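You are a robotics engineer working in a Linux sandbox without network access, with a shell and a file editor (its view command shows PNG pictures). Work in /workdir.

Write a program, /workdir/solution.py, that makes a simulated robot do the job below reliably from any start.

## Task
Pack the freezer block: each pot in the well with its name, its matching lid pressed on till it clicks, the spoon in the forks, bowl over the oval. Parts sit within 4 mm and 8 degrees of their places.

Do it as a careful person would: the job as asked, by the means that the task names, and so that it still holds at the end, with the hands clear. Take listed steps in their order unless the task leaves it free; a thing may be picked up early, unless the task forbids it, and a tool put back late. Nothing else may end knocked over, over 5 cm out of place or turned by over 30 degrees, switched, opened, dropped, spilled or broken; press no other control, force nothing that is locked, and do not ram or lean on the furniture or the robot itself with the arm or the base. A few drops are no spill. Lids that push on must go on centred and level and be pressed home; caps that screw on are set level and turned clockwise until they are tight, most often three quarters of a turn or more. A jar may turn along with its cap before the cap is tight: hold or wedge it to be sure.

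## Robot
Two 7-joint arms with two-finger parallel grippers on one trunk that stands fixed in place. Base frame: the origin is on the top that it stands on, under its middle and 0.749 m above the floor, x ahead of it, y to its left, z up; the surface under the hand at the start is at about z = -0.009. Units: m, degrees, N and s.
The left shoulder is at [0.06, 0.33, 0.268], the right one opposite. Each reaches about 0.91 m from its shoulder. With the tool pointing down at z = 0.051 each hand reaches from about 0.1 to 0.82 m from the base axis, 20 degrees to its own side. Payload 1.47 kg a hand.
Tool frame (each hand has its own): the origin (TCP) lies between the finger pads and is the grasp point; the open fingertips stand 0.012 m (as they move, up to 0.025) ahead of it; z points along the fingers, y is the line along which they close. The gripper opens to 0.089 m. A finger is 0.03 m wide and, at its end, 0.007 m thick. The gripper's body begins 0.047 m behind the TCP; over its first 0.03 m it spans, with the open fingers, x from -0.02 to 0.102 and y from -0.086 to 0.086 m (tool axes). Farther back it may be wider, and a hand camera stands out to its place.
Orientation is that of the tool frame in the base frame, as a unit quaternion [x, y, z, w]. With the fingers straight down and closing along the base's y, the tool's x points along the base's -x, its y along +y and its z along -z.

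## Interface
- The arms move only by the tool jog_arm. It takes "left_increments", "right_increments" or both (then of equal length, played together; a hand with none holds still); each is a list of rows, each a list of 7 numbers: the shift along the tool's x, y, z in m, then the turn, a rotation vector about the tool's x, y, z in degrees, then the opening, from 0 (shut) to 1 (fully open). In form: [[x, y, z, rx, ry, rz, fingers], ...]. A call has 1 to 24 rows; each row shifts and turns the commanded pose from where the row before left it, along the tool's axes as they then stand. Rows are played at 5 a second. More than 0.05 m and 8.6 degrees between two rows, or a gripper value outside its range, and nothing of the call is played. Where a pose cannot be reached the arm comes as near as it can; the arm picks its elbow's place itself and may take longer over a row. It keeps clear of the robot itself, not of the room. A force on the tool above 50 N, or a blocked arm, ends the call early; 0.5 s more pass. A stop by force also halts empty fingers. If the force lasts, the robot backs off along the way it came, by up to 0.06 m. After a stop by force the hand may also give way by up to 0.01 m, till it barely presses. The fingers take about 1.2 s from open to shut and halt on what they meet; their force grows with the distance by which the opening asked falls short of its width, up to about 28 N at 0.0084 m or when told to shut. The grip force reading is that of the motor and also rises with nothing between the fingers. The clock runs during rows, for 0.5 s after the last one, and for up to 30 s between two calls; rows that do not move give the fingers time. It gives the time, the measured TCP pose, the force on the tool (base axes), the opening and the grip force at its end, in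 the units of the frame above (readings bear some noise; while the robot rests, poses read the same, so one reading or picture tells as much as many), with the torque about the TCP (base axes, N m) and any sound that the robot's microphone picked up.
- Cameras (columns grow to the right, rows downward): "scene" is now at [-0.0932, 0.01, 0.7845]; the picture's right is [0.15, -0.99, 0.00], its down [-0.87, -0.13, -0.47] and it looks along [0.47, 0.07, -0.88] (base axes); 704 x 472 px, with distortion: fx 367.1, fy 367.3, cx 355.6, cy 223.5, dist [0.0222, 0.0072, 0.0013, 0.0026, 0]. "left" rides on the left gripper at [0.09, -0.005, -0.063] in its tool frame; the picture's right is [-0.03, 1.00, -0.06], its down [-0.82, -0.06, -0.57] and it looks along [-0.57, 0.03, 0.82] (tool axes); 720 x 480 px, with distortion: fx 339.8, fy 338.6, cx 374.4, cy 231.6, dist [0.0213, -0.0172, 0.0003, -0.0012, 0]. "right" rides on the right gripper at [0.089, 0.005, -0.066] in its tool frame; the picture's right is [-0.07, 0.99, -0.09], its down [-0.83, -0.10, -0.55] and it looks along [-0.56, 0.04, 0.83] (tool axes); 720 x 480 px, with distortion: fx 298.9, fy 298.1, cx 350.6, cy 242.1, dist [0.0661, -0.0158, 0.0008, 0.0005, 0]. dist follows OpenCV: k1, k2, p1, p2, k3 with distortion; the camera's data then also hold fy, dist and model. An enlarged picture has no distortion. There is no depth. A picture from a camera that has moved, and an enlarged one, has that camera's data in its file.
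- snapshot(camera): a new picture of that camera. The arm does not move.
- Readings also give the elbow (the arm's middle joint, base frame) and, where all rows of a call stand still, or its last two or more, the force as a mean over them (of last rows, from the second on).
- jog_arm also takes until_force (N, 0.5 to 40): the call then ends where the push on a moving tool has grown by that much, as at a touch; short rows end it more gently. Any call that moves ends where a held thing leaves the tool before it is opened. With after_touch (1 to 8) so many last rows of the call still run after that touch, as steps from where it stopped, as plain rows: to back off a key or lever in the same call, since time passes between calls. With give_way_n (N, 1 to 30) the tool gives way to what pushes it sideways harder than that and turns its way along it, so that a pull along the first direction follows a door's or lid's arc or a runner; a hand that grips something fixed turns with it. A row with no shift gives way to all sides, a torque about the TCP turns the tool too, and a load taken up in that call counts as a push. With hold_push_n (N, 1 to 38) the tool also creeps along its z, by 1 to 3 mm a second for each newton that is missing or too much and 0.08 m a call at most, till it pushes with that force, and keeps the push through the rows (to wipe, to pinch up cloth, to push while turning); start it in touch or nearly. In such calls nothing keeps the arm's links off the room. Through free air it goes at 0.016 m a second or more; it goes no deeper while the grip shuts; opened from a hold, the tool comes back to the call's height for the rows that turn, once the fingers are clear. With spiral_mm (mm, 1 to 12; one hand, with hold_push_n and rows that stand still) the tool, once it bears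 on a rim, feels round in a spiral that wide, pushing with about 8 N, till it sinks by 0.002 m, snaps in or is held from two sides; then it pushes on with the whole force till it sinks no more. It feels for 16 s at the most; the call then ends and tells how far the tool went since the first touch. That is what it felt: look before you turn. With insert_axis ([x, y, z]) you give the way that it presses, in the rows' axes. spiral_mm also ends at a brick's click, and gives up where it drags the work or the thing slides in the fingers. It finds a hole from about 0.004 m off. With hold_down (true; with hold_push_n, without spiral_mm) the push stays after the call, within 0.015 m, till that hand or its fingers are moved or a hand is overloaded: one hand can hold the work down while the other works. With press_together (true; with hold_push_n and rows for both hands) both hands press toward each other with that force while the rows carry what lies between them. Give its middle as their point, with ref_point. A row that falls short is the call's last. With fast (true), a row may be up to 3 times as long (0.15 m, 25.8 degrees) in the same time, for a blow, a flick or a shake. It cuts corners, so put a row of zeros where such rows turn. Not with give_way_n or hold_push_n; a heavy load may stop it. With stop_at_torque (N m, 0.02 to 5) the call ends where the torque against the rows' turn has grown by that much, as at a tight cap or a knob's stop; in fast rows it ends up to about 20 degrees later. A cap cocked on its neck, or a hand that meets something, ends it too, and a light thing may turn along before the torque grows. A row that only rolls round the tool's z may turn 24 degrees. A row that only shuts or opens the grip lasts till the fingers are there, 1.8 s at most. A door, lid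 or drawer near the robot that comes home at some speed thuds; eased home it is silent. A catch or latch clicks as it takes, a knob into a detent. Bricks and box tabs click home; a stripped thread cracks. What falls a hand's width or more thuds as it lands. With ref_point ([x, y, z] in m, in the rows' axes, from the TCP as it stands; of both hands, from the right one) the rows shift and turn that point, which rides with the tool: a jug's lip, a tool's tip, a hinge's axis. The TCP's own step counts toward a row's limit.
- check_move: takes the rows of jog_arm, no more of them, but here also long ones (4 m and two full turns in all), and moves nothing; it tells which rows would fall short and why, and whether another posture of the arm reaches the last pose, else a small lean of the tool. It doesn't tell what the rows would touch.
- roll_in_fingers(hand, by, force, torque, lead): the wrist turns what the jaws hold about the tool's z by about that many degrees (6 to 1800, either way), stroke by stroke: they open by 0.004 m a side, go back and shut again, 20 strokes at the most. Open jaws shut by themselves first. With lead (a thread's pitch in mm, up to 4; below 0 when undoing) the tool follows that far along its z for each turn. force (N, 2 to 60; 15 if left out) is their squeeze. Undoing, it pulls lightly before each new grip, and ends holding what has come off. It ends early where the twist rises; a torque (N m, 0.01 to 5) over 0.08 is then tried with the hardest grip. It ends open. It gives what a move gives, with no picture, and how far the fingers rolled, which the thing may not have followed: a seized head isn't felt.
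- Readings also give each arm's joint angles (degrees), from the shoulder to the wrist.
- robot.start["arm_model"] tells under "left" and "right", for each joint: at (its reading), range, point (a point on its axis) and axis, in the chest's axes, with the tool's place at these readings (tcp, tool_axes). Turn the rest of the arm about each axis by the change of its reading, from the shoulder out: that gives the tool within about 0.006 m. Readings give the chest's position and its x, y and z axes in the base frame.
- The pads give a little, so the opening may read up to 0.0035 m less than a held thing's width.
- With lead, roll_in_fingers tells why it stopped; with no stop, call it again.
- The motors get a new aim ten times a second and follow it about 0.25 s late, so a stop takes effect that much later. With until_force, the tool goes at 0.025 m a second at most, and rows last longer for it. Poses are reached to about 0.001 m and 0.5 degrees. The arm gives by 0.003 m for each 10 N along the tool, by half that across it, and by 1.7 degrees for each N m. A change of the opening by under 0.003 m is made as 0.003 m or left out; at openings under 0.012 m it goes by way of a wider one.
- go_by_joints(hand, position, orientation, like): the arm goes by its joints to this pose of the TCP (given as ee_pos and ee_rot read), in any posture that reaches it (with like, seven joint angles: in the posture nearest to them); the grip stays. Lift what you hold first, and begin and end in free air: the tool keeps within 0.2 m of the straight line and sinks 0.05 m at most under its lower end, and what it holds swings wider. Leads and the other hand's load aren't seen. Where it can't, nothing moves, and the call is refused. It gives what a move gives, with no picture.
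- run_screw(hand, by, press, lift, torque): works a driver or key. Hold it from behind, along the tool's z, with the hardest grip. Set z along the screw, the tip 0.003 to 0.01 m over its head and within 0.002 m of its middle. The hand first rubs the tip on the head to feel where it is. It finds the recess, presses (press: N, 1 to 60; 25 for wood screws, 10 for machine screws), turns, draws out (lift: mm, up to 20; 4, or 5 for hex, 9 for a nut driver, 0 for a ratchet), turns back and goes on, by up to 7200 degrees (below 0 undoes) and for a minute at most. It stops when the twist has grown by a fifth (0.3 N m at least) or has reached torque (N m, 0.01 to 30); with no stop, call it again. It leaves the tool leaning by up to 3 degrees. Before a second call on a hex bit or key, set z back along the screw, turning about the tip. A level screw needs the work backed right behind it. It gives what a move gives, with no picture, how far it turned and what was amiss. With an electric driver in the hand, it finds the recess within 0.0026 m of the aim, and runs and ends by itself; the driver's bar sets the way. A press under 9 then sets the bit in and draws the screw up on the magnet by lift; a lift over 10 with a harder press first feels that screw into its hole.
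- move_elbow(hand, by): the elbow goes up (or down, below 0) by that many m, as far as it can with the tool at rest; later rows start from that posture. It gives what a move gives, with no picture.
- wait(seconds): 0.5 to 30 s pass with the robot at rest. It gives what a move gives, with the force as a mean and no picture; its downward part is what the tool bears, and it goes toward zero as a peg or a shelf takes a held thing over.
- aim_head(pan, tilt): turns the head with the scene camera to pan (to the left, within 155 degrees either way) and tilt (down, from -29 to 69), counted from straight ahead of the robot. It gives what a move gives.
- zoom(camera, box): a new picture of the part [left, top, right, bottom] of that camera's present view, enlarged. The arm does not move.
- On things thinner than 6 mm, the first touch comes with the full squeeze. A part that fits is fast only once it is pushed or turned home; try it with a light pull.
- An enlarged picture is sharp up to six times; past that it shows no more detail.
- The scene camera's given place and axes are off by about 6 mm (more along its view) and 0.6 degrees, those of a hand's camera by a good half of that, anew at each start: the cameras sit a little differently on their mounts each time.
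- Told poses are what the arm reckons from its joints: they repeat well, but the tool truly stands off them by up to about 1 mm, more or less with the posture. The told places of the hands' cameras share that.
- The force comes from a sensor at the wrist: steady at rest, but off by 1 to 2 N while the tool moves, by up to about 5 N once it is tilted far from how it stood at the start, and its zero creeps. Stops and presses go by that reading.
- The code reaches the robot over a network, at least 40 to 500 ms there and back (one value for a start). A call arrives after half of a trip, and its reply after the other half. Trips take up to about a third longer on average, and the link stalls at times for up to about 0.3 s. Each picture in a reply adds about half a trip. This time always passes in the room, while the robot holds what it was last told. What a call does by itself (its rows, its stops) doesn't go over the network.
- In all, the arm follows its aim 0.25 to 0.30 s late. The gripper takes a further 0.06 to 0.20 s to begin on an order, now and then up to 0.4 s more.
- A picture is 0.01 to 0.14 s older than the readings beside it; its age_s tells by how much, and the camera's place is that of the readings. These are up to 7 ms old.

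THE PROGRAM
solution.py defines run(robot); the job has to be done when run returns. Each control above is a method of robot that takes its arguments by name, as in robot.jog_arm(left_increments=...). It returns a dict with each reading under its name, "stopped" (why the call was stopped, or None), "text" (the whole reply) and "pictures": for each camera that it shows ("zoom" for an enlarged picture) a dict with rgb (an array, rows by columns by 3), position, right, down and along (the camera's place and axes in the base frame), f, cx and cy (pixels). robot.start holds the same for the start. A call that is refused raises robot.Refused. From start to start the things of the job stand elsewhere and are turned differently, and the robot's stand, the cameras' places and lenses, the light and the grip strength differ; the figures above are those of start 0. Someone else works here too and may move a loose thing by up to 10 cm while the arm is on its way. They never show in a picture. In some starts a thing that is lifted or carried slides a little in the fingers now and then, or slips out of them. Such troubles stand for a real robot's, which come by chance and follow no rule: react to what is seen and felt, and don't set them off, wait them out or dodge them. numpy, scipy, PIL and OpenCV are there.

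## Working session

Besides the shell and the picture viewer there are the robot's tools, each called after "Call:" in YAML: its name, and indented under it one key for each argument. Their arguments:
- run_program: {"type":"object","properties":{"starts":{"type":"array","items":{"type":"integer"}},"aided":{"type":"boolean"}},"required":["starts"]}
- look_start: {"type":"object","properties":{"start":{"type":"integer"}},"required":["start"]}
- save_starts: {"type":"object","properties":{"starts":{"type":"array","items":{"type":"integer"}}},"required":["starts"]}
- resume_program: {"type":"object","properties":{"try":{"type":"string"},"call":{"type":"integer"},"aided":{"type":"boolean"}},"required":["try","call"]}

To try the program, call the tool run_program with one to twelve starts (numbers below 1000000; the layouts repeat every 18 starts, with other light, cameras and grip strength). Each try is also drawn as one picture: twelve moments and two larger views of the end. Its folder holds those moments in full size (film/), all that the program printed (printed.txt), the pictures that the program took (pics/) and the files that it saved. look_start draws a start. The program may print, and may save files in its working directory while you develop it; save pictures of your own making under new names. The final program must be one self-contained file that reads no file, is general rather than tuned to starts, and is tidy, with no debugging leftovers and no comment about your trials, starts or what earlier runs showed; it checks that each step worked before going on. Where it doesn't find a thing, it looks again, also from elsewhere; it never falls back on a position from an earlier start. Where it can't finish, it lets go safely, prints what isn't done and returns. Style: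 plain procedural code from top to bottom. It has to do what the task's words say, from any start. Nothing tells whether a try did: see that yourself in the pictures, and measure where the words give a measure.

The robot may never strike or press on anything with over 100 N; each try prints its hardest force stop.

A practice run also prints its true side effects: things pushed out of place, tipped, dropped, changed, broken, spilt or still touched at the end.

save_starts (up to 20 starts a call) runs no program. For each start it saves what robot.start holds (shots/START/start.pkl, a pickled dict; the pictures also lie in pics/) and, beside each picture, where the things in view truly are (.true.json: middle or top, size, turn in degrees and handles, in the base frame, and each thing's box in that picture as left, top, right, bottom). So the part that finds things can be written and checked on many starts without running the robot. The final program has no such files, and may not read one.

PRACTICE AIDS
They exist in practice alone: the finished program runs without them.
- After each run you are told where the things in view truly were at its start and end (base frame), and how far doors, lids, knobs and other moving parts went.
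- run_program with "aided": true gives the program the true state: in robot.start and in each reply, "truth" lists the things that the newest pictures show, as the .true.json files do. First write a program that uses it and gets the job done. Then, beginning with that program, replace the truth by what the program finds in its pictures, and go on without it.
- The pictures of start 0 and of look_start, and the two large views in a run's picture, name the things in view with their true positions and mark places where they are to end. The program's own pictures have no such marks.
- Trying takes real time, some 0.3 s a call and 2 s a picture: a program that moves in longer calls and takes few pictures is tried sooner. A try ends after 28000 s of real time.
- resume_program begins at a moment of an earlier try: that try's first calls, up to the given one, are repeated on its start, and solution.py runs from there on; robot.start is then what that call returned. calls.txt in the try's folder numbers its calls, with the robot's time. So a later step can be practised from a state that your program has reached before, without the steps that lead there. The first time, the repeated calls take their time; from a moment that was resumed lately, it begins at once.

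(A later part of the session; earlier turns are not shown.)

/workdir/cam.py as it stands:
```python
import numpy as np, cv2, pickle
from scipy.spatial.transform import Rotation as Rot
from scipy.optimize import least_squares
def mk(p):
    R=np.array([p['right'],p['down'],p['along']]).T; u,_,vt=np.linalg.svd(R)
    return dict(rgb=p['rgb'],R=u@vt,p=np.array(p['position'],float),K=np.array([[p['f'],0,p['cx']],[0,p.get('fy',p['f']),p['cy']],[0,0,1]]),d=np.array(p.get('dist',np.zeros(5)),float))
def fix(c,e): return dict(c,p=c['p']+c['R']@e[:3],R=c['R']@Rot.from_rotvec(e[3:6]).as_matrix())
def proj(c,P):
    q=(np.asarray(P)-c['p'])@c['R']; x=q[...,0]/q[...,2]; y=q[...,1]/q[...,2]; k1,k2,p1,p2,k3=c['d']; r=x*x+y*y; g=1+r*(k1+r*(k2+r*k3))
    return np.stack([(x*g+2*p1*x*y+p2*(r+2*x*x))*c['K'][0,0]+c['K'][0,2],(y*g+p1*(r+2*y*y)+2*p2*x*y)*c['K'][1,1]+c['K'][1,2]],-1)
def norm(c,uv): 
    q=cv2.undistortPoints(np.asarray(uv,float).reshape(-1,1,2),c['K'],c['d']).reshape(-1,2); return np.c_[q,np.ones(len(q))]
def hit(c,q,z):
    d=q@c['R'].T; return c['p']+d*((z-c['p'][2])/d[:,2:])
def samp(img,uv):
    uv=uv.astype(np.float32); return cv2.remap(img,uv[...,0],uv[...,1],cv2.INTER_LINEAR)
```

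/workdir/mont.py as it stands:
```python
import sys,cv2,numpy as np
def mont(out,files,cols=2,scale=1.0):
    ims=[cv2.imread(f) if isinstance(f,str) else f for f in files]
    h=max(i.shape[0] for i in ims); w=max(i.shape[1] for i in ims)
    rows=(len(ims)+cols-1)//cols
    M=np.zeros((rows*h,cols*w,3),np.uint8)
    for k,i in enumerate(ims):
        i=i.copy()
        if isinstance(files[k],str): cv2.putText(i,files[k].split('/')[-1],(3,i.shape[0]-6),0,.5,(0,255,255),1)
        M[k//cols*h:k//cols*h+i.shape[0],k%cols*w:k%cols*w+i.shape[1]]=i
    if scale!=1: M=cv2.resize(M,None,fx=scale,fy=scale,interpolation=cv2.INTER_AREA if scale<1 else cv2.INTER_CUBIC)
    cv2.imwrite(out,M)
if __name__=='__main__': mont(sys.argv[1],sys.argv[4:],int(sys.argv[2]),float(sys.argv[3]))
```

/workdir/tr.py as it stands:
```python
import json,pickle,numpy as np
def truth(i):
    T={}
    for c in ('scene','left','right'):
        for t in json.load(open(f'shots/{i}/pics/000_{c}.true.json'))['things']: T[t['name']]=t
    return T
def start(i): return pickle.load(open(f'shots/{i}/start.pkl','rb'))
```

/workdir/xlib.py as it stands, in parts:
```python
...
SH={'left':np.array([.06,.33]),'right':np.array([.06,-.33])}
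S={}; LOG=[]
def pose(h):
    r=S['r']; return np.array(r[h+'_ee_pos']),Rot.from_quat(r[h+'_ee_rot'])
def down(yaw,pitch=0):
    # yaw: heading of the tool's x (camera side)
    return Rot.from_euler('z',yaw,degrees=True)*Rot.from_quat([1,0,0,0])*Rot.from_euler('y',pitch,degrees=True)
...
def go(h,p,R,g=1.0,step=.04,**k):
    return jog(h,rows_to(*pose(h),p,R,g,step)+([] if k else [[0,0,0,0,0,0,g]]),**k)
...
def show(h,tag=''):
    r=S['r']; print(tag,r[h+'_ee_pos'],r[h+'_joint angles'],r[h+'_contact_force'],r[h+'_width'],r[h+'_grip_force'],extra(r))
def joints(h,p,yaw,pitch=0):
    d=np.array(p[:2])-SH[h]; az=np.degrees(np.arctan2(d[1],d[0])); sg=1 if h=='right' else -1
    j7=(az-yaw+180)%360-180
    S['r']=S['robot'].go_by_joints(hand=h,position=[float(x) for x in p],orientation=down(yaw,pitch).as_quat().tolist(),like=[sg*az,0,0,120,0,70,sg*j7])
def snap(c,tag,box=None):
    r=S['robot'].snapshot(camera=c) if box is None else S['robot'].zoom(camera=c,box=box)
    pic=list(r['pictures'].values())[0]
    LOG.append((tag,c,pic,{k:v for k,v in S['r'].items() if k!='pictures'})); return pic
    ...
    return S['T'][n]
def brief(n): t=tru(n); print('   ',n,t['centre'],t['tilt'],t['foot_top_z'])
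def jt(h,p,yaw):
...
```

```bash
cd /workdir; cat runs/008*/printed.txt | cut -c1-330| sed 's/ *$//'
```

```text
purple pot lid held [0.3783, 0.0708, 0.1006] [0.2, -0.1, 0.2] [0.0, 0.01, 0.02] 0.0524 22.1 {}
    purple pot lid [0.379, 0.07, 0.081] 0 [0.075, 0.088]
 over [0.3787 0.0708] [0.3781, 0.0709, 0.0752] [0.3, -0.1, 0.0] [0.01, 0.05, 0.0] 0.0524 21.8 {}
 touch [0.3788, 0.0715, 0.0659] [0.0, -0.4, 0.8] [0.06, 0.02, 0.0] 0.0524 21.4 {'stopped in row 9 (right hand)': ''}
 push [0.3789, 0.0714, 0.0657] [-0.7, 0.2, 3.4] [0.04, 0.07, 0.0] 0.0524 21.9 {}
 push [0.3791, 0.072, 0.0656] [-2.2, -2.1, 7.5] [-0.05, 0.08, 0.01] 0.0524 21.9 {}
 push [0.3791, 0.072, 0.0655] [-2.2, -2.5, 11.0] [-0.03, 0.1, 0.01] 0.0524 22.1 {}
 push [0.3787, 0.0719, 0.0644] [-3.1, -3.5, 13.2] [-0.07, 0.18, 0.0] 0.0524 22.5 {'heard': 'snap'}
 push [0.3789, 0.072, 0.0642] [-4.8, -4.9, 15.5] [-0.08, 0.14, -0.01] 0.0524 22.1 {}
 push [0.3791, 0.0726, 0.0625] [-5.1, -4.2, 16.0] [-0.08, 0.13, -0.02] 0.0524 22.3 {}
    purple pot lid [0.379, 0.072, 0.046] 0 [0.039, 0.052]
 ease [0.3786, 0.071, 0.0624] [0.3, -0.1, 1.4] [0.08, -0.02, 0.01] 0.0524 21.7 {}
    purple pot lid [0.378, 0.07, 0.046] 0 [0.04, 0.052]
 top [0.379, 0.0709, 0.0772] [0.0, -0.4, 0.7] [0.01, 0.02, 0.01] 0.0176 0.0 {'stopped in row 8 (right hand)': ''}
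 press [0.3801, 0.0719, 0.077] [0.4, -0.5, 0.9] [0.07, 0.03, 0.0] 0.012 0.0 {'stopped in row 15 (right hand)': ''}
 rest [0.3791, 0.071, 0.0772] [0.7, 0.7, 2.9] [0.12, -0.02, 0.0] 0.018 0.4 {}
 up [0.3786, 0.0705, 0.1191] [0.0, -0.5, -0.1] [0.06, 0.0, 0.01] 0.0712 0.0 {}
    purple pot lid [0.379, 0.071, 0.046] 0 [0.04, 0.052]
green pot lid held [0.3785, 0.1525, 0.0999] [-0.2, -0.1, -0.2] [0.01, -0.02, 0.0] 0.0524 24.1 {}
    green pot lid [0.379, 0.152, 0.08] 0 [0.074, 0.086]
 over [0.379  0.1523] [0.3787, 0.1519, 0.075] [0.3, -0.1, 0.0] [0.01, 0.05, 0.0] 0.0524 23.4 {}
 touch [0.3784, 0.1522, 0.0662] [-0.3, -0.5, 0.7] [0.04, 0.04, 0.0] 0.0524 24.0 {'stopped in row 9 (right hand)': ''}
 push [0.3786, 0.1526, 0.0661] [-1.1, -0.6, 3.4] [0.01, 0.1, 0.01] 0.0524 23.5 {}
 push [0.3786, 0.153, 0.0662] [-2.0, -1.6, 7.0] [-0.06, 0.11, 0.01] 0.0524 22.9 {}
 push [0.3786, 0.1533, 0.0661] [-3.2, -3.5, 9.9] [-0.06, 0.11, 0.0] 0.0524 23.9 {}
 push [0.3786, 0.1537, 0.0659] [-4.2, -5.1, 13.9] [-0.13, 0.18, 0.0] 0.0524 23.3 {}
 push [0.3786, 0.1538, 0.0657] [-5.4, -5.9, 16.6] [-0.08, 0.17, -0.01] 0.0524 24.0 {}
 push [0.3782, 0.1535, 0.0638] [-6.3, -7.0, 16.9] [-0.09, 0.2, -0.04] 0.0524 24.1 {'heard': 'snap'}
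    green pot lid [0.378, 0.153, 0.046] 0 [0.039, 0.052]
 ease [0.3781, 0.1532, 0.0638] [-1.3, 0.5, 3.1] [0.07, 0.04, 0.02] 0.0524 23.3 {}
    green pot lid [0.378, 0.153, 0.046] 0 [0.04, 0.052]
 top [0.3789, 0.1525, 0.0772] [0.1, -0.4, 1.0] [0.0, 0.03, 0.0] 0.0176 0.0 {'stopped in row 8 (right hand)': ''}
 press [0.3788, 0.153, 0.0772] [-0.9, 0.3, 1.9] [0.07, -0.01, 0.0] 0.0176 0.1 {'stopped in row 14 (right hand)': ''}
 rest [0.3793, 0.1525, 0.0772] [-0.2, 0.7, 1.4] [0.01, -0.01, 0.0] 0.018 0.1 {}
 up [0.379, 0.152, 0.1197] [-0.2, -0.4, -0.3] [0.05, -0.03, 0.0] 0.0708 0.1 {}
    green pot lid [0.378, 0.153, 0.046] 0 [0.04, 0.052]
red pot lid held [0.3764, 0.2375, 0.1003] [0.0, -0.6, 0.2] [0.07, 0.01, -0.01] 0.0528 22.5 {}
    red pot lid [0.377, 0.237, 0.082] 0 [0.076, 0.088]
 over [0.3763 0.2367] [0.377, 0.237, 0.0752] [-0.2, -0.2, 0.1] [0.01, -0.03, 0.0] 0.0528 23.0 {}
 touch [0.3765, 0.2369, 0.0683] [0.2, -0.4, 0.3] [0.04, 0.03, 0.0] 0.0528 22.9 {'stopped in row 8 (right hand)': ''}
 spiral [0.3769, 0.2337, 0.0647] [-0.1, 0.0, 9.0] [-0.03, -0.01, -0.01] 0.0528 23.0 {'the right tool went since the first touch': '[0.0002, -0.0039, -0.0029]'}
 push [0.3769, 0.234, 0.0646] [0.2, -0.7, 11.9] [-0.05, 0.0, -0.01] 0.0528 22.8 {}
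 push [0.377, 0.2343, 0.0646] [0.1, -1.1, 13.1] [-0.03, 0.0, -0.01] 0.0528 23.5 {}
 push [0.3769, 0.2344, 0.0635] [-0.5, -1.9, 14.9] [0.0, 0.0, 0.0] 0.0528 22.9 {'heard': 'snap'}
 push [0.3771, 0.2345, 0.0627] [-0.8, -2.5, 16.9] [-0.06, 0.07, -0.02] 0.0528 22.9 {}
 push [0.377, 0.2351, 0.0604] [-1.2, -2.4, 17.4] [-0.04, 0.03, -0.03] 0.0528 23.2 {}
 push [0.3772, 0.2354, 0.0589] [-1.3, -2.2, 16.5] [0.0, -0.02, -0.03] 0.0528 21.7 {}
    red pot lid [0.377, 0.234, 0.046] 0 [0.039, 0.052]
 ease [0.3765, 0.2342, 0.0589] [1.3, 3.6, 5.0] [0.07, -0.1, 0.03] 0.0524 22.2 {}
    red pot lid [0.377, 0.233, 0.046] 0 [0.04, 0.052]
 top [0.3762, 0.2318, 0.0774] [0.2, -0.5, 1.0] [0.01, 0.05, 0.01] 0.0176 0.0 {'stopped in row 4 (right hand)': ''}
 press [0.3779, 0.2342, 0.0772] [-1.2, -0.9, 3.1] [-0.02, 0.0, -0.01] 0.0176 0.1 {'stopped in row 19 (right hand)': ''}
 rest [0.3779, 0.2341, 0.0772] [-1.1, -0.7, 3.1] [-0.05, 0.02, 0.0] 0.0176 0.0 {}
 up [0.3792, 0.234, 0.1183] [0.1, 0.0, 0.2] [-0.01, 0.01, -0.01] 0.0712 0.0 {}
    red pot lid [0.377, 0.235, 0.046] 0 [0.04, 0.052]
```

```bash
cd /workdir; cat > x4.py <<'E'
def tryj(h,p,yaw,flip=0,pitch=0):
    d=np.array(p[:2])-SH[h]; az=np.degrees(np.arctan2(d[1],d[0])); sg=1 if h=='right' else -1
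    j7=(az-yaw+180+flip*165)%360-180
    like=[sg*az,0,0,120,0,70,sg*j7] if not flip else [sg*az,-10,0,160,sg*flip*165,-40,sg*j7]
    try: S['r']=S['robot'].go_by_joints(hand=h,position=[float(x) for x in p],orientation=down(yaw,pitch).as_quat().tolist(),like=[float(x) for x in like])
    except S['robot'].Refused as e: return 'REF '+str(e)[:150]
    t=S['robot'].check_move(**{h+'_increments':[[*map(float,down(yaw,pitch).inv().apply([0,0,.017-p[2]])),0,0,0,1]]})['text']
    return '%s %s %s | %s'%(np.round(S['r'][h+'_joint angles']).astype(int),np.round(S['r'][h+'_elbow'],2),S['r']['stopped'],t.replace('hand would fall short: row 1 (row 1: ','')[:170])
def pol(h,r,a,z): return [*(SH[h]+r*np.array([np.cos(np.radians(a)),np.sin(np.radians(a))])),z]
def main(robot):
    joints('left',pol('left',.27,70,.35),70)
    joints('right',pol('right',.27,-70,.35),-70); snap('scene','s')
    for pan,t in ((0,0),(-80,10),(80,10),(0,69)):
        robot.aim_head(pan=pan,tilt=t); snap('scene','s')
    joints('right',[.06,-.33+.03,.3]+np.array([.25,0,0]),-45); go('right',[.25,-.25,.25],down(-45,45)); snap('right','post')
    h='right'
    for r,a,dy,f in ((.2,0,0,0),(.17,0,0,0),(.2,0,90,1),(.15,0,90,1),(.15,0,90,-1),(.15,0,20,1),(.13,0,45,1),(.11,0,20,1),(.11,0,-20,-1),(.10,0,-20,-1),(.11,60,20,1),(.143,-70,-50,-1),(.143,-129,-51,-1),(.143,-70,-50,-1)):
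        print('own',r,a,dy,f,tryj(h,pol(h,r,a,.13),a+dy,f))
    snap('scene','s')
    joints('right',pol('right',.27,-70,.35),-70)
    for r,a,y in ((.16,60,0),(.13,60,0),(.13,60,60),(.11,60,60),(.10,60,60),(.11,20,20),(.13,20,20),(.11,90,70)):
        print('other',r,a,y,tryj('left',pol(h,r,a,.13),y))
    for p,y in (((.14,0),0),((.112,0),0),((.112,0),-90),((.09,0),0),((.12,-.1),0),((0,.13),90),((0,.11),20),((-.07,.12),120),((-.07,.12),-160)):
        print('post',p,y,tryj('left',[*p,.13],y))
E
cat xlib.py x4.py > solution.py
```

```text
(no output)
```

Call:
run_program:
  starts: [13]
  aided: true

```text
start 13: the program ran to its end; ended at 72 s after 61 calls; force stops 0; side effects: none; picture: runs/009_start13/film.png
truly, at the start (base frame, m): freezer block middle [0.286, -0.137, 0.015], turned 164.0 degrees; carrot pot middle [0.218, 0.07, 0.02], turned -5.0 degrees; pea pot middle [0.288, 0.046, 0.02], turned -77.0 degrees; beetroot pot middle [-0.002, 0.124, 0.02], turned -166.0 degrees; pumpkin pot middle [0.349, 0.233, 0.02], turned -22.0 degrees; tomato pot middle [0.244, 0.23, 0.02], turned 33.0 degrees; lentil pot middle [0.388, 0.085, 0.02], turned -133.0 degrees; weaning spoon middle [-0.053, -0.441, 0.004], turned 1.0 degrees; orange pot lid middle [-0.051, -0.234, 0.003], turned -76.0 degrees; green pot lid middle [0.324, -0.499, 0.003], turned 34.0 degrees; purple pot lid middle [0.04, -0.131, 0.003], turned 31.0 degrees; red pot lid middle [0.264, -0.352, 0.003], turned -146.0 degrees; brown pot lid middle [0.47, -0.406, 0.003], turned 14.0 degrees
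truly, at the end (base frame, m): freezer block middle [0.286, -0.137, 0.015], turned 164.0 degrees; carrot pot middle [0.218, 0.07, 0.02], turned -5.0 degrees; pea pot middle [0.288, 0.046, 0.02], turned -77.0 degrees; beetroot pot middle [-0.002, 0.124, 0.02], turned -166.0 degrees; pumpkin pot middle [0.349, 0.233, 0.02], turned -22.0 degrees; tomato pot middle [0.244, 0.23, 0.02], turned 33.0 degrees; lentil pot middle [0.388, 0.085, 0.02], turned -133.0 degrees; weaning spoon middle [-0.053, -0.441, 0.004], turned 1.0 degrees; orange pot lid middle [-0.051, -0.234, 0.003], turned -76.0 degrees; green pot lid middle [0.324, -0.499, 0.003], turned 34.0 degrees; purple pot lid middle [0.04, -0.131, 0.003], turned 31.0 degrees; yellow pot lid middle [0.119, -0.528, 0.003], turned 109.0 degrees; red pot lid middle [0.264, -0.352, 0.003], turned -146.0 degrees; brown pot lid middle [0.47, -0.406, 0.003], turned 14.0 degrees
```

```bash
cd /workdir; cat runs/009*/printed.txt | cut -c1-330| sed 's/ *$//'; python3 -c "
import pickle
from mont import *
L=pickle.load(open('runs/009_start13/log.pkl','rb'))
mont('v/a.png',[l[2]['rgb'][...,::-1] for l in L],3,.66)"
```

```text
own 0.2 0 0 0 [  0 -56   0 175   0  61   0] [-0.15 -0.33  0.48] None | every row is in reach
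own 0.17 0 0 0 [  0 -69   0 179   0  70   0] [-0.2  -0.33  0.42] None | right joint 2, 4 at its end (1 is at the shoulder); short by 0.032 m and 0.0 degrees; another posture of the arm reaches the last pose)
own 0.2 0 90 1 [ 25 -15 -20 149 172 -45 100] [ 0.04 -0.36  0.56] None | every row is in reach
own 0.15 0 90 1 REF it found no way there; nothing moved
own 0.15 0 90 -1 REF it found no way there; nothing moved
own 0.15 0 20 1 [ 11 -25  -8 158 175 -47 168] [-0.02 -0.35  0.56] None | every row is in reach
own 0.13 0 45 1 [ 17 -31 -10 162 172 -48 148] [-0.04 -0.37  0.55] None | every row is in reach
own 0.11 0 20 1 REF it found no way there; nothing moved
own 0.11 0 -20 -1 REF it found no way there; nothing moved
own 0.1 0 -20 -1 REF it found no way there; nothing moved
own 0.11 60 20 1 REF it found no way there; nothing moved
own 0.143 -70 -50 -1 REF it found no way there; nothing moved
own 0.143 -129 -51 -1 REF it found no way there; nothing moved
own 0.143 -70 -50 -1 REF it found no way there; nothing moved
other 0.16 60 0 REF it found no way there; nothing moved
other 0.13 60 0 REF it found no way there; nothing moved
other 0.13 60 60 REF it found no way there; nothing moved
other 0.11 60 60 REF it found no way there; nothing moved
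other 0.1 60 60 REF it found no way there; nothing moved
other 0.11 20 20 REF it found no way there; nothing moved
other 0.13 20 20 REF it found no way there; nothing moved
other 0.11 90 70 REF it found no way there; nothing moved
post (0.14, 0) 0 [ 55 -18  22 151   9  46  70] [0.02 0.35 0.56] None | every row is in reach
post (0.112, 0) 0 [ 60 -19  21 152   9  46  74] [0.02 0.36 0.56] None | every row is in reach
post (0.112, 0) -90 [ 79 -18   2 153   1  45  -9] [0.05 0.37 0.56] None | left the arm would meet the robot's body; short by 0.036 m and 0.0 degrees; no clear posture reaches the last pose from here; it does with the tool turned by [-11.0, 11.0
post (0.09, 0) 0 [ 65 -20  20 153   9  46  78] [0.02 0.37 0.56] None | every row is in reach
post (0.12, -0.1) 0 [ 80   1   2 133   0  46  82] [0.07 0.27 0.56] None | every row is in reach
post (0, 0.13) 90 [ 131  -57  -27  173  -26   63 -143] [0.22 0.48 0.47] None | every row is in reach
post (0, 0.11) 20 [ 92 -47  15 170  13  56 115] [0.05 0.51 0.51] None | left the arm would meet the robot's body; short by 0.006 m and 0.0 degrees; no clear posture reaches the last pose from here; it does with the tool turned by [-6.0, -14.0
post (-0.07, 0.12) 120 [  91  -45   33  166   28   57 -140] [0.03 0.51 0.5 ] None | every row is in reach
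post (-0.07, 0.12) -160 [120 -40   2 168   2  52 -40] [0.13 0.46 0.53] None | every row is in reach
```

View /workdir/v/a.png

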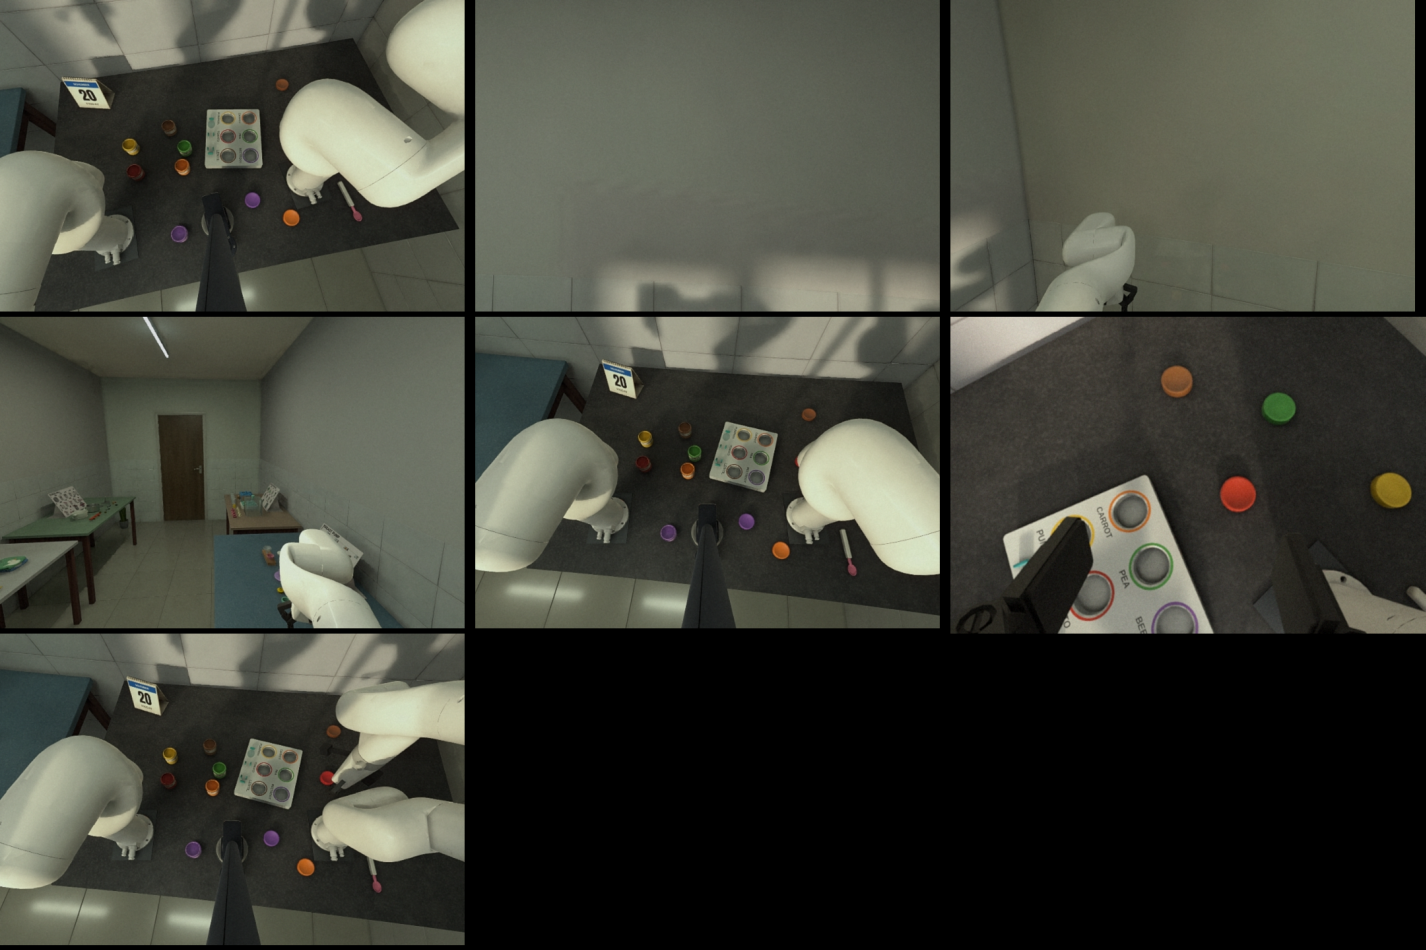

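```bash
cd /workdir; python3 - <<'E'
s=open('x4.py').read(); s=s[:s.index('def main')]
s+='''
def chk(h,poses):
    p0,R0=pose(h); rows=[]
    for p,R in poses:
        p=np.array(p); rows.append([*map(float,R0.inv().apply(p-p0)),*map(float,(R0.inv()*R).as_rotvec(degrees=True)),.75]); p0,R0=p,R
    t=S['robot'].check_move(**{h+'_increments':rows})['text']
    return 'ok' if 'every row' in t else 'J' if 'at its end' in t else 'body' if "robot's body" in t else 'arm' if 'other arm' in t else 'self' if 'itself' in t else t[30:110]
def main(robot):
    joints('left',pol('left',.25,20,.63),20); show('left')
    joints('right',pol('right',.25,-20,.63),-20); show('right'); snap('scene','s')
    robot.aim_head(pan=0,tilt=69); snap('scene','s'); snap('scene','z',[250,230,470,377]); snap('scene','z',[420,220,640,367])
    h='right'
    joints(h,[.25,-.15,.25],-40); go(h,[.2,-.12,.2],down(-40,-35)); snap(h,'post')
    joints(h,pol(h,.3,20,.13),20)
    for dy in (0,45):
        for r in (.10,.12,.14,.16,.18):
            o=[]
            for t in (0,10,15,20,25,30,40):
                R=down(20+dy,t); p=np.array(pol(h,r,20,.003))-R.apply([0,0,.02])
                o.append('%d:%s'%(t,chk(h,[(p+[0,0,.07],R),(p,R)])))
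            print('own',dy,r,*o)
    print(down(0,20).apply([0,0,1]))
    joints('right',pol('right',.25,-20,.63),-20); h='left'
    joints(h,[.3,-.05,.13],-50)
    for a,y in ((60,60),(60,-20),(10,10)):
        for r in (.10,.12,.14,.16):
            o=[]
            for t in (0,10,20):
                R=down(y,-t); p=np.array(pol('right',r,a,.003))-R.apply([0,0,.02])
                o.append('%d:%s'%(t,chk(h,[(p+[0,0,.07],R),(p,R)])))
            print('other',a,y,r,*o)
'''
s=s.replace("down(20+dy,t)","down(20+dy,-t)")
open('x5.py','w').write(s)
E
cat xlib.py x5.py > solution.py
```

```text
(no output)
```

Call:
run_program:
  starts: [13]
  aided: true

```text
start 13: the program ran to its end; ended at 32 s after 119 calls; force stops 0; side effects: none; picture: runs/010_start13/film.png
truly, at the start (base frame, m): freezer block middle [0.286, -0.137, 0.015], turned 164.0 degrees; carrot pot middle [0.218, 0.07, 0.02], turned -5.0 degrees; pea pot middle [0.288, 0.046, 0.02], turned -77.0 degrees; beetroot pot middle [-0.002, 0.124, 0.02], turned -166.0 degrees; pumpkin pot middle [0.349, 0.233, 0.02], turned -22.0 degrees; tomato pot middle [0.244, 0.23, 0.02], turned 33.0 degrees; lentil pot middle [0.388, 0.085, 0.02], turned -133.0 degrees; weaning spoon middle [-0.053, -0.441, 0.004], turned 1.0 degrees; orange pot lid middle [-0.051, -0.234, 0.003], turned -76.0 degrees; green pot lid middle [0.324, -0.499, 0.003], turned 34.0 degrees; purple pot lid middle [0.04, -0.131, 0.003], turned 31.0 degrees; red pot lid middle [0.264, -0.352, 0.003], turned -146.0 degrees; brown pot lid middle [0.47, -0.406, 0.003], turned 14.0 degrees
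truly, at the end (base frame, m): freezer block middle [0.286, -0.137, 0.015], turned 164.0 degrees; carrot pot middle [0.218, 0.07, 0.02], turned -5.0 degrees; pea pot middle [0.288, 0.046, 0.02], turned -77.0 degrees; beetroot pot middle [-0.002, 0.124, 0.02], turned -166.0 degrees; pumpkin pot middle [0.349, 0.233, 0.02], turned -22.0 degrees; tomato pot middle [0.244, 0.23, 0.02], turned 33.0 degrees; lentil pot middle [0.388, 0.085, 0.02], turned -133.0 degrees; weaning spoon middle [-0.053, -0.441, 0.004], turned 1.0 degrees; orange pot lid middle [-0.051, -0.234, 0.003], turned -76.0 degrees; green pot lid middle [0.324, -0.499, 0.003], turned 34.0 degrees; purple pot lid middle [0.04, -0.131, 0.003], turned 31.0 degrees; yellow pot lid middle [0.119, -0.528, 0.003], turned 109.0 degrees; red pot lid middle [0.264, -0.352, 0.003], turned -146.0 degrees; brown pot lid middle [0.47, -0.406, 0.003], turned 14.0 degrees
```

```bash
cd /workdir; cat runs/010*/printed.txt | cut -c1-330| sed 's/ *$//'; python3 -c "
from cam import *
from mont import *
L=pickle.load(open('runs/010_start13/log.pkl','rb'))
def rect(c,x0,x1,y0,y1,k,z):
    y,x=np.meshgrid(np.arange(y1,y0,-1/k),np.arange(x1,x0,-1/k)); im=np.clip(samp(c['rgb'],proj(c,np.stack([x,y,x*0+z],-1)/1e3))[...,::-1]*1.8,0,255).astype(np.uint8).copy()
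    for g in range(-600,600,50):
        if y0<g<y1: im[::4,int((y1-g)*k)]=(0,0,255); cv2.putText(im,str(g),(int((y1-g)*k)+2,10),0,.35,(0,255,255))
        if x0<g<x1: im[int((x1-g)*k),::4]=(0,0,255); cv2.putText(im,str(g),(0,int((x1-g)*k)-2),0,.35,(0,255,255))
    return im
mont('v/a.png',[L[1][2]['rgb'][...,::-1],L[4][2]['rgb'][...,::-1],rect(mk(L[2][2]),-110,130,-180,180,2,0),rect(mk(L[3][2]),-80,160,-510,-150,2,0)],2)"
```

```text
 [0.2943, 0.4155, 0.6303] [-16.1, -8.2, -2.9, 48.5, -0.5, 139.5, 0.7] [0.2, -0.1, 0.0] 0.0888 0.1 {'time_s': 3.5}
 [0.2948, -0.4157, 0.6299] [-24.7, -8.3, 3.3, 48.8, 0.8, 139.3, -0.8] [-0.3, 0.0, 0.2] 0.0888 0.0 {'time_s': 7.0}
own 0 0.1 0:J 10:body 15:body 20:ok 25:ok 30:ok 40:ok
own 0 0.12 0:J 10:J 15:ok 20:ok 25:ok 30:ok 40:ok
own 0 0.14 0:J 10:ok 15:ok 20:ok 25:ok 30:ok 40:ok
own 0 0.16 0:J 10:ok 15:ok 20:ok 25:ok 30:ok 40:ok
own 0 0.18 0:body 10:ok 15:ok 20:ok 25:ok 30:ok 40:ok
own 45 0.1 0:J 10:body 15:body 20:body 25:body 30:body 40:body
own 45 0.12 0:J 10:body 15:body 20:ok 25:ok 30:ok 40:ok
own 45 0.14 0:J 10:body 15:ok 20:ok 25:ok 30:ok 40:ok
own 45 0.16 0:J 10:ok 15:ok 20:ok 25:ok 30:ok 40:ok
own 45 0.18 0:body 10:ok 15:ok 20:ok 25:ok 30:ok 40:ok
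[ 0.34202014  0.         -0.93969262]
other 60 60 0.1 0:arm 10:arm 20:arm
other 60 60 0.12 0:arm 10:arm 20:ok
other 60 60 0.14 0:arm 10:ok 20:ok
other 60 60 0.16 0:arm 10:ok 20:ok
other 60 -20 0.1 0:arm 10:arm 20:body
other 60 -20 0.12 0:arm 10:arm 20:body
other 60 -20 0.14 0:arm 10:arm 20:body
other 60 -20 0.16 0:arm 10:ok 20:ok
other 10 10 0.1 0:arm 10:arm 20:ok
other 10 10 0.12 0:arm 10:ok 20:ok
other 10 10 0.14 0:ok 10:ok 20:ok
other 10 10 0.16 0:ok 10:ok 20:ok
```

View /workdir/v/a.png

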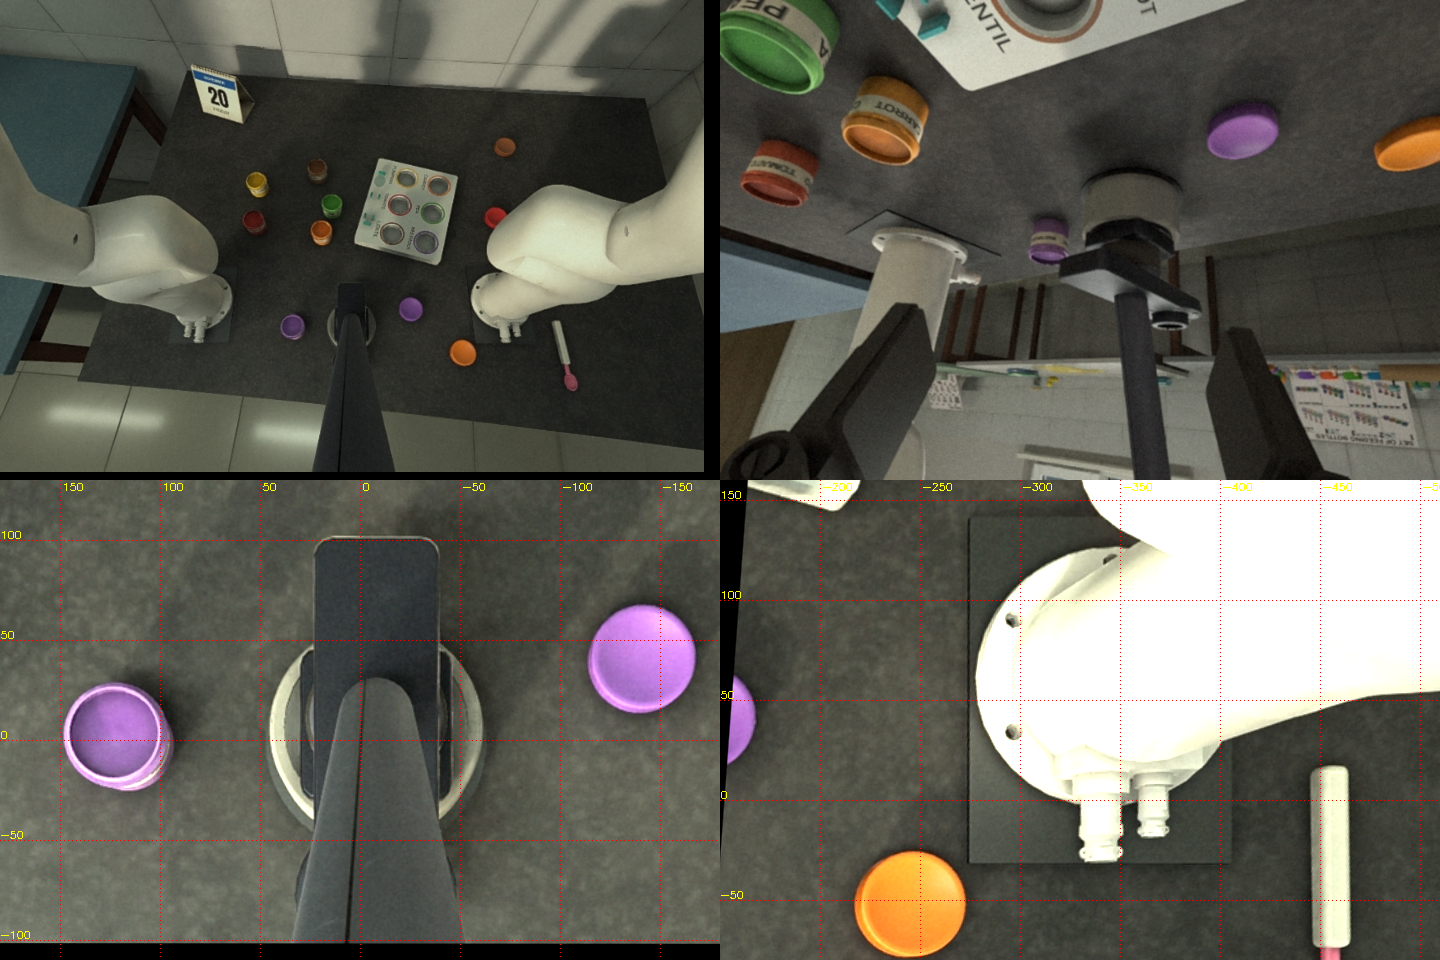

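```bash
cd /workdir
python3 -c "
import pickle
L=pickle.load(open('runs/009_start13/log.pkl','rb'))
for l in L: print(l[0],l[2]['position'])"
```

```text
s [-0.1031 -0.0168  0.7777]
s [-6.42e-02  1.00e-04  8.82e-01]
s [-0.1428 -0.0972  0.8649]
s [-0.1428  0.0973  0.8649]
s [-1.019e-01  1.000e-04  7.768e-01]
post [ 0.2577 -0.2645  0.3601]
s [-1.019e-01  1.000e-04  7.768e-01]
```

Call:
save_starts:
  starts: [20,21,22,23,24,25,26,27,28,29,30,31,32,33,34,35,36,37,38,39]

```text
shots/20: start.pkl, pics/000_scene.true.json, pics/000_right.true.json, pics/000_left.true.json
shots/21: start.pkl, pics/000_scene.true.json, pics/000_right.true.json, pics/000_left.true.json
shots/22: start.pkl, pics/000_scene.true.json, pics/000_right.true.json, pics/000_left.true.json
shots/23: start.pkl, pics/000_scene.true.json, pics/000_right.true.json, pics/000_left.true.json
shots/24: start.pkl, pics/000_scene.true.json, pics/000_right.true.json, pics/000_left.true.json
shots/25: start.pkl, pics/000_scene.true.json, pics/000_right.true.json, pics/000_left.true.json
shots/26: start.pkl, pics/000_scene.true.json, pics/000_right.true.json, pics/000_left.true.json
shots/27: start.pkl, pics/000_scene.true.json, pics/000_right.true.json, pics/000_left.true.json
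shots/28: start.pkl, pics/000_scene.true.json, pics/000_right.true.json, pics/000_left.true.json
shots/29: start.pkl, pics/000_scene.true.json, pics/000_right.true.json, pics/000_left.true.json
shots/30: start.pkl, pics/000_scene.true.json, pics/000_right.true.json, pics/000_left.true.json
shots/31: start.pkl, pics/000_scene.true.json, pics/000_right.true.json, pics/000_left.true.json
shots/32: start.pkl, pics/000_scene.true.json, pics/000_right.true.json, pics/000_left.true.json
shots/33: start.pkl, pics/000_scene.true.json, pics/000_right.true.json, pics/000_left.true.json
shots/34: start.pkl, pics/000_scene.true.json, pics/000_right.true.json, pics/000_left.true.json
shots/35: start.pkl, pics/000_scene.true.json, pics/000_right.true.json, pics/000_left.true.json
shots/36: start.pkl, pics/000_scene.true.json, pics/000_right.true.json, pics/000_left.true.json
shots/37: start.pkl, pics/000_scene.true.json, pics/000_right.true.json, pics/000_left.true.json
shots/38: start.pkl, pics/000_scene.true.json, pics/000_right.true.json, pics/000_left.true.json
shots/39: start.pkl, pics/000_scene.true.json, pics/000_right.true.json, pics/000_left.true.json
```

Call:
save_starts:
  starts: [40,41,42,43,44,45,46,47,48,49,50,51,52,53,54,55,56,57,58,59]

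```text
shots/40: start.pkl, pics/000_scene.true.json, pics/000_right.true.json, pics/000_left.true.json
shots/41: start.pkl, pics/000_scene.true.json, pics/000_right.true.json, pics/000_left.true.json
shots/42: start.pkl, pics/000_scene.true.json, pics/000_right.true.json, pics/000_left.true.json
shots/43: start.pkl, pics/000_scene.true.json, pics/000_right.true.json, pics/000_left.true.json
shots/44: start.pkl, pics/000_scene.true.json, pics/000_right.true.json, pics/000_left.true.json
shots/45: start.pkl, pics/000_scene.true.json, pics/000_right.true.json, pics/000_left.true.json
shots/46: start.pkl, pics/000_scene.true.json, pics/000_right.true.json, pics/000_left.true.json
shots/47: start.pkl, pics/000_scene.true.json, pics/000_right.true.json, pics/000_left.true.json
shots/48: start.pkl, pics/000_scene.true.json, pics/000_right.true.json, pics/000_left.true.json
shots/49: start.pkl, pics/000_scene.true.json, pics/000_right.true.json, pics/000_left.true.json
shots/50: start.pkl, pics/000_scene.true.json, pics/000_right.true.json, pics/000_left.true.json
shots/51: start.pkl, pics/000_scene.true.json, pics/000_right.true.json, pics/000_left.true.json
shots/52: start.pkl, pics/000_scene.true.json, pics/000_right.true.json, pics/000_left.true.json
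shots/53: start.pkl, pics/000_scene.true.json, pics/000_right.true.json, pics/000_left.true.json
shots/54: start.pkl, pics/000_scene.true.json, pics/000_right.true.json, pics/000_left.true.json
shots/55: start.pkl, pics/000_scene.true.json, pics/000_right.true.json, pics/000_left.true.json
shots/56: start.pkl, pics/000_scene.true.json, pics/000_right.true.json, pics/000_left.true.json
shots/57: start.pkl, pics/000_scene.true.json, pics/000_right.true.json, pics/000_left.true.json
shots/58: start.pkl, pics/000_scene.true.json, pics/000_right.true.json, pics/000_left.true.json
shots/59: start.pkl, pics/000_scene.true.json, pics/000_right.true.json, pics/000_left.true.json
```

```bash
cd /workdir; cat > col.py <<'E'
from tr import *
from cam import *
from mont import *
names=['tomato pot','red pot lid','carrot pot','orange pot lid','lentil pot','brown pot lid','pumpkin pot','yellow pot lid','pea pot','green pot lid','beetroot pot','purple pot lid','weaning spoon']
D={n:[] for n in names}; tiles=np.zeros((60,13,22,22,3),np.uint8); TB=[]
for i in range(60):
    s=start(i)
    for cam in ('scene','left','right'):
        c=mk(s['pictures'][cam]); f=cv2.GaussianBlur(c['rgb'].astype(np.float32),(0,0),.7)
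        m=f.mean(2); ok=(m>25)&(m<235); gain=np.median((f/np.maximum(m,1)[...,None])[ok&(m<np.percentile(m,50))],0); f/=gain
        for t in json.load(open(f'shots/{i}/pics/000_{cam}.true.json'))['things']:
            if t['name'] not in D: continue
            P=np.array([*t['centre'][:2],t['foot_top_z'][1]]); r=.02
            if 'spoon' in t['name']: a=np.radians(t['yaw']); P+=[-.054*np.cos(a)*t['size'][0]/.14,-.054*np.sin(a)*t['size'][0]/.14,-.007]; r=.012
            g=np.mgrid[-1:1:15j,-1:1:15j].reshape(2,-1).T; g=g[np.hypot(*g.T)<1]
            uv=proj(c,P+np.c_[g*r,g[:,0]*0])
            if (uv<12).any() or (uv>[690,458]).any(): continue
            px=samp(f,uv[None])[0]; z=(px@np.exp(2j*np.pi/3*np.arange(3)))/(px.sum(1)+20); k=abs(z)>max(.1,.6*np.percentile(abs(z),90))
            if k.mean()<.4: continue
            a=np.linspace(0,6.28,40); tb=np.median(samp(f,proj(c,np.array([*t['centre'][:2],0])+np.c_[np.cos(a),np.sin(a),a*0]*.06)[None])[0].mean(1))
            col=np.median(px[k],0); z=col@np.exp(2j*np.pi/3*np.arange(3))/(col.sum()+20)
            D[t['name']].append((np.degrees(np.angle(z)),abs(z),col.max()/max(tb,1),col.max(),i,cam=='scene')); TB.append(tb)
            if cam=='scene': u,v=uv.mean(0).astype(int); tiles[i,names.index(t['name'])]=c['rgb'][v-11:v+11,u-11:u+11,::-1]
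np.set_printoptions(precision=2,suppress=True,linewidth=200)
for n in names:
    d=np.array(D[n]); print(n.ljust(15),len(d),*[np.percentile(d[:,k],[0,3,50,97,100]) for k in range(3)])
print(np.percentile(TB,[1,5,50,95,100]))
cv2.imwrite('v/a.png',tiles.transpose(1,2,0,3,4).reshape(13*22,60*22,3))
pickle.dump(D,open('col.pkl','wb'))
E
python3 col.py
```

```text
tomato pot      84 [-3.99 -2.46  3.62 10.18 11.92] [0.27 0.29 0.35 0.44 0.49] [1.66 1.75 2.2  2.79 2.82]
red pot lid     107 [-2.89 -1.63  3.89 10.72 12.6 ] [0.32 0.34 0.4  0.48 0.52] [2.35 2.59 3.08 3.64 4.41]
carrot pot      111 [17.04 19.   23.93 29.37 30.66] [0.25 0.28 0.34 0.41 0.46] [1.84 2.01 2.63 3.48 3.8 ]
orange pot lid  91 [20.53 21.33 26.16 30.97 33.29] [0.28 0.31 0.37 0.42 0.48] [2.64 2.87 3.57 4.39 4.47]
lentil pot      124 [13.82 15.98 22.03 27.86 30.09] [0.14 0.16 0.19 0.24 0.28] [1.13 1.24 1.54 1.86 2.  ]
brown pot lid   127 [16.12 16.87 22.07 28.21 29.63] [0.18 0.19 0.23 0.27 0.29] [1.61 1.66 2.17 2.49 2.54]
pumpkin pot     91 [39.64 41.74 45.38 50.15 52.4 ] [0.23 0.25 0.29 0.37 0.41] [1.62 1.95 2.61 3.27 3.49]
yellow pot lid  85 [43.27 43.67 47.01 51.5  53.04] [0.24 0.27 0.32 0.39 0.42] [2.78 2.98 3.62 4.3  4.84]
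pea pot         93 [103.09 107.97 114.54 121.05 130.84] [0.15 0.16 0.2  0.25 0.26] [1.11 1.36 1.84 2.3  2.33]
green pot lid   108 [103.53 108.18 115.26 122.15 123.39] [0.19 0.19 0.23 0.27 0.29] [0.69 2.17 2.6  3.23 3.43]
beetroot pot    109 [-93.93 -92.73 -87.56 -80.45 -74.22] [0.11 0.14 0.16 0.19 0.19] [1.45 1.54 2.01 2.47 2.55]
purple pot lid  104 [-93.78 -92.09 -87.54 -80.03 -77.13] [0.15 0.16 0.18 0.2  0.21] [1.86 2.15 2.8  3.43 3.6 ]
weaning spoon   79 [-29.82 -23.15 -12.9   -5.09  -2.3 ] [0.12 0.13 0.16 0.19 0.2 ] [1.46 2.02 3.04 3.88 4.16]
[ 31.48  37.41  52.75  79.11 165.18]
```

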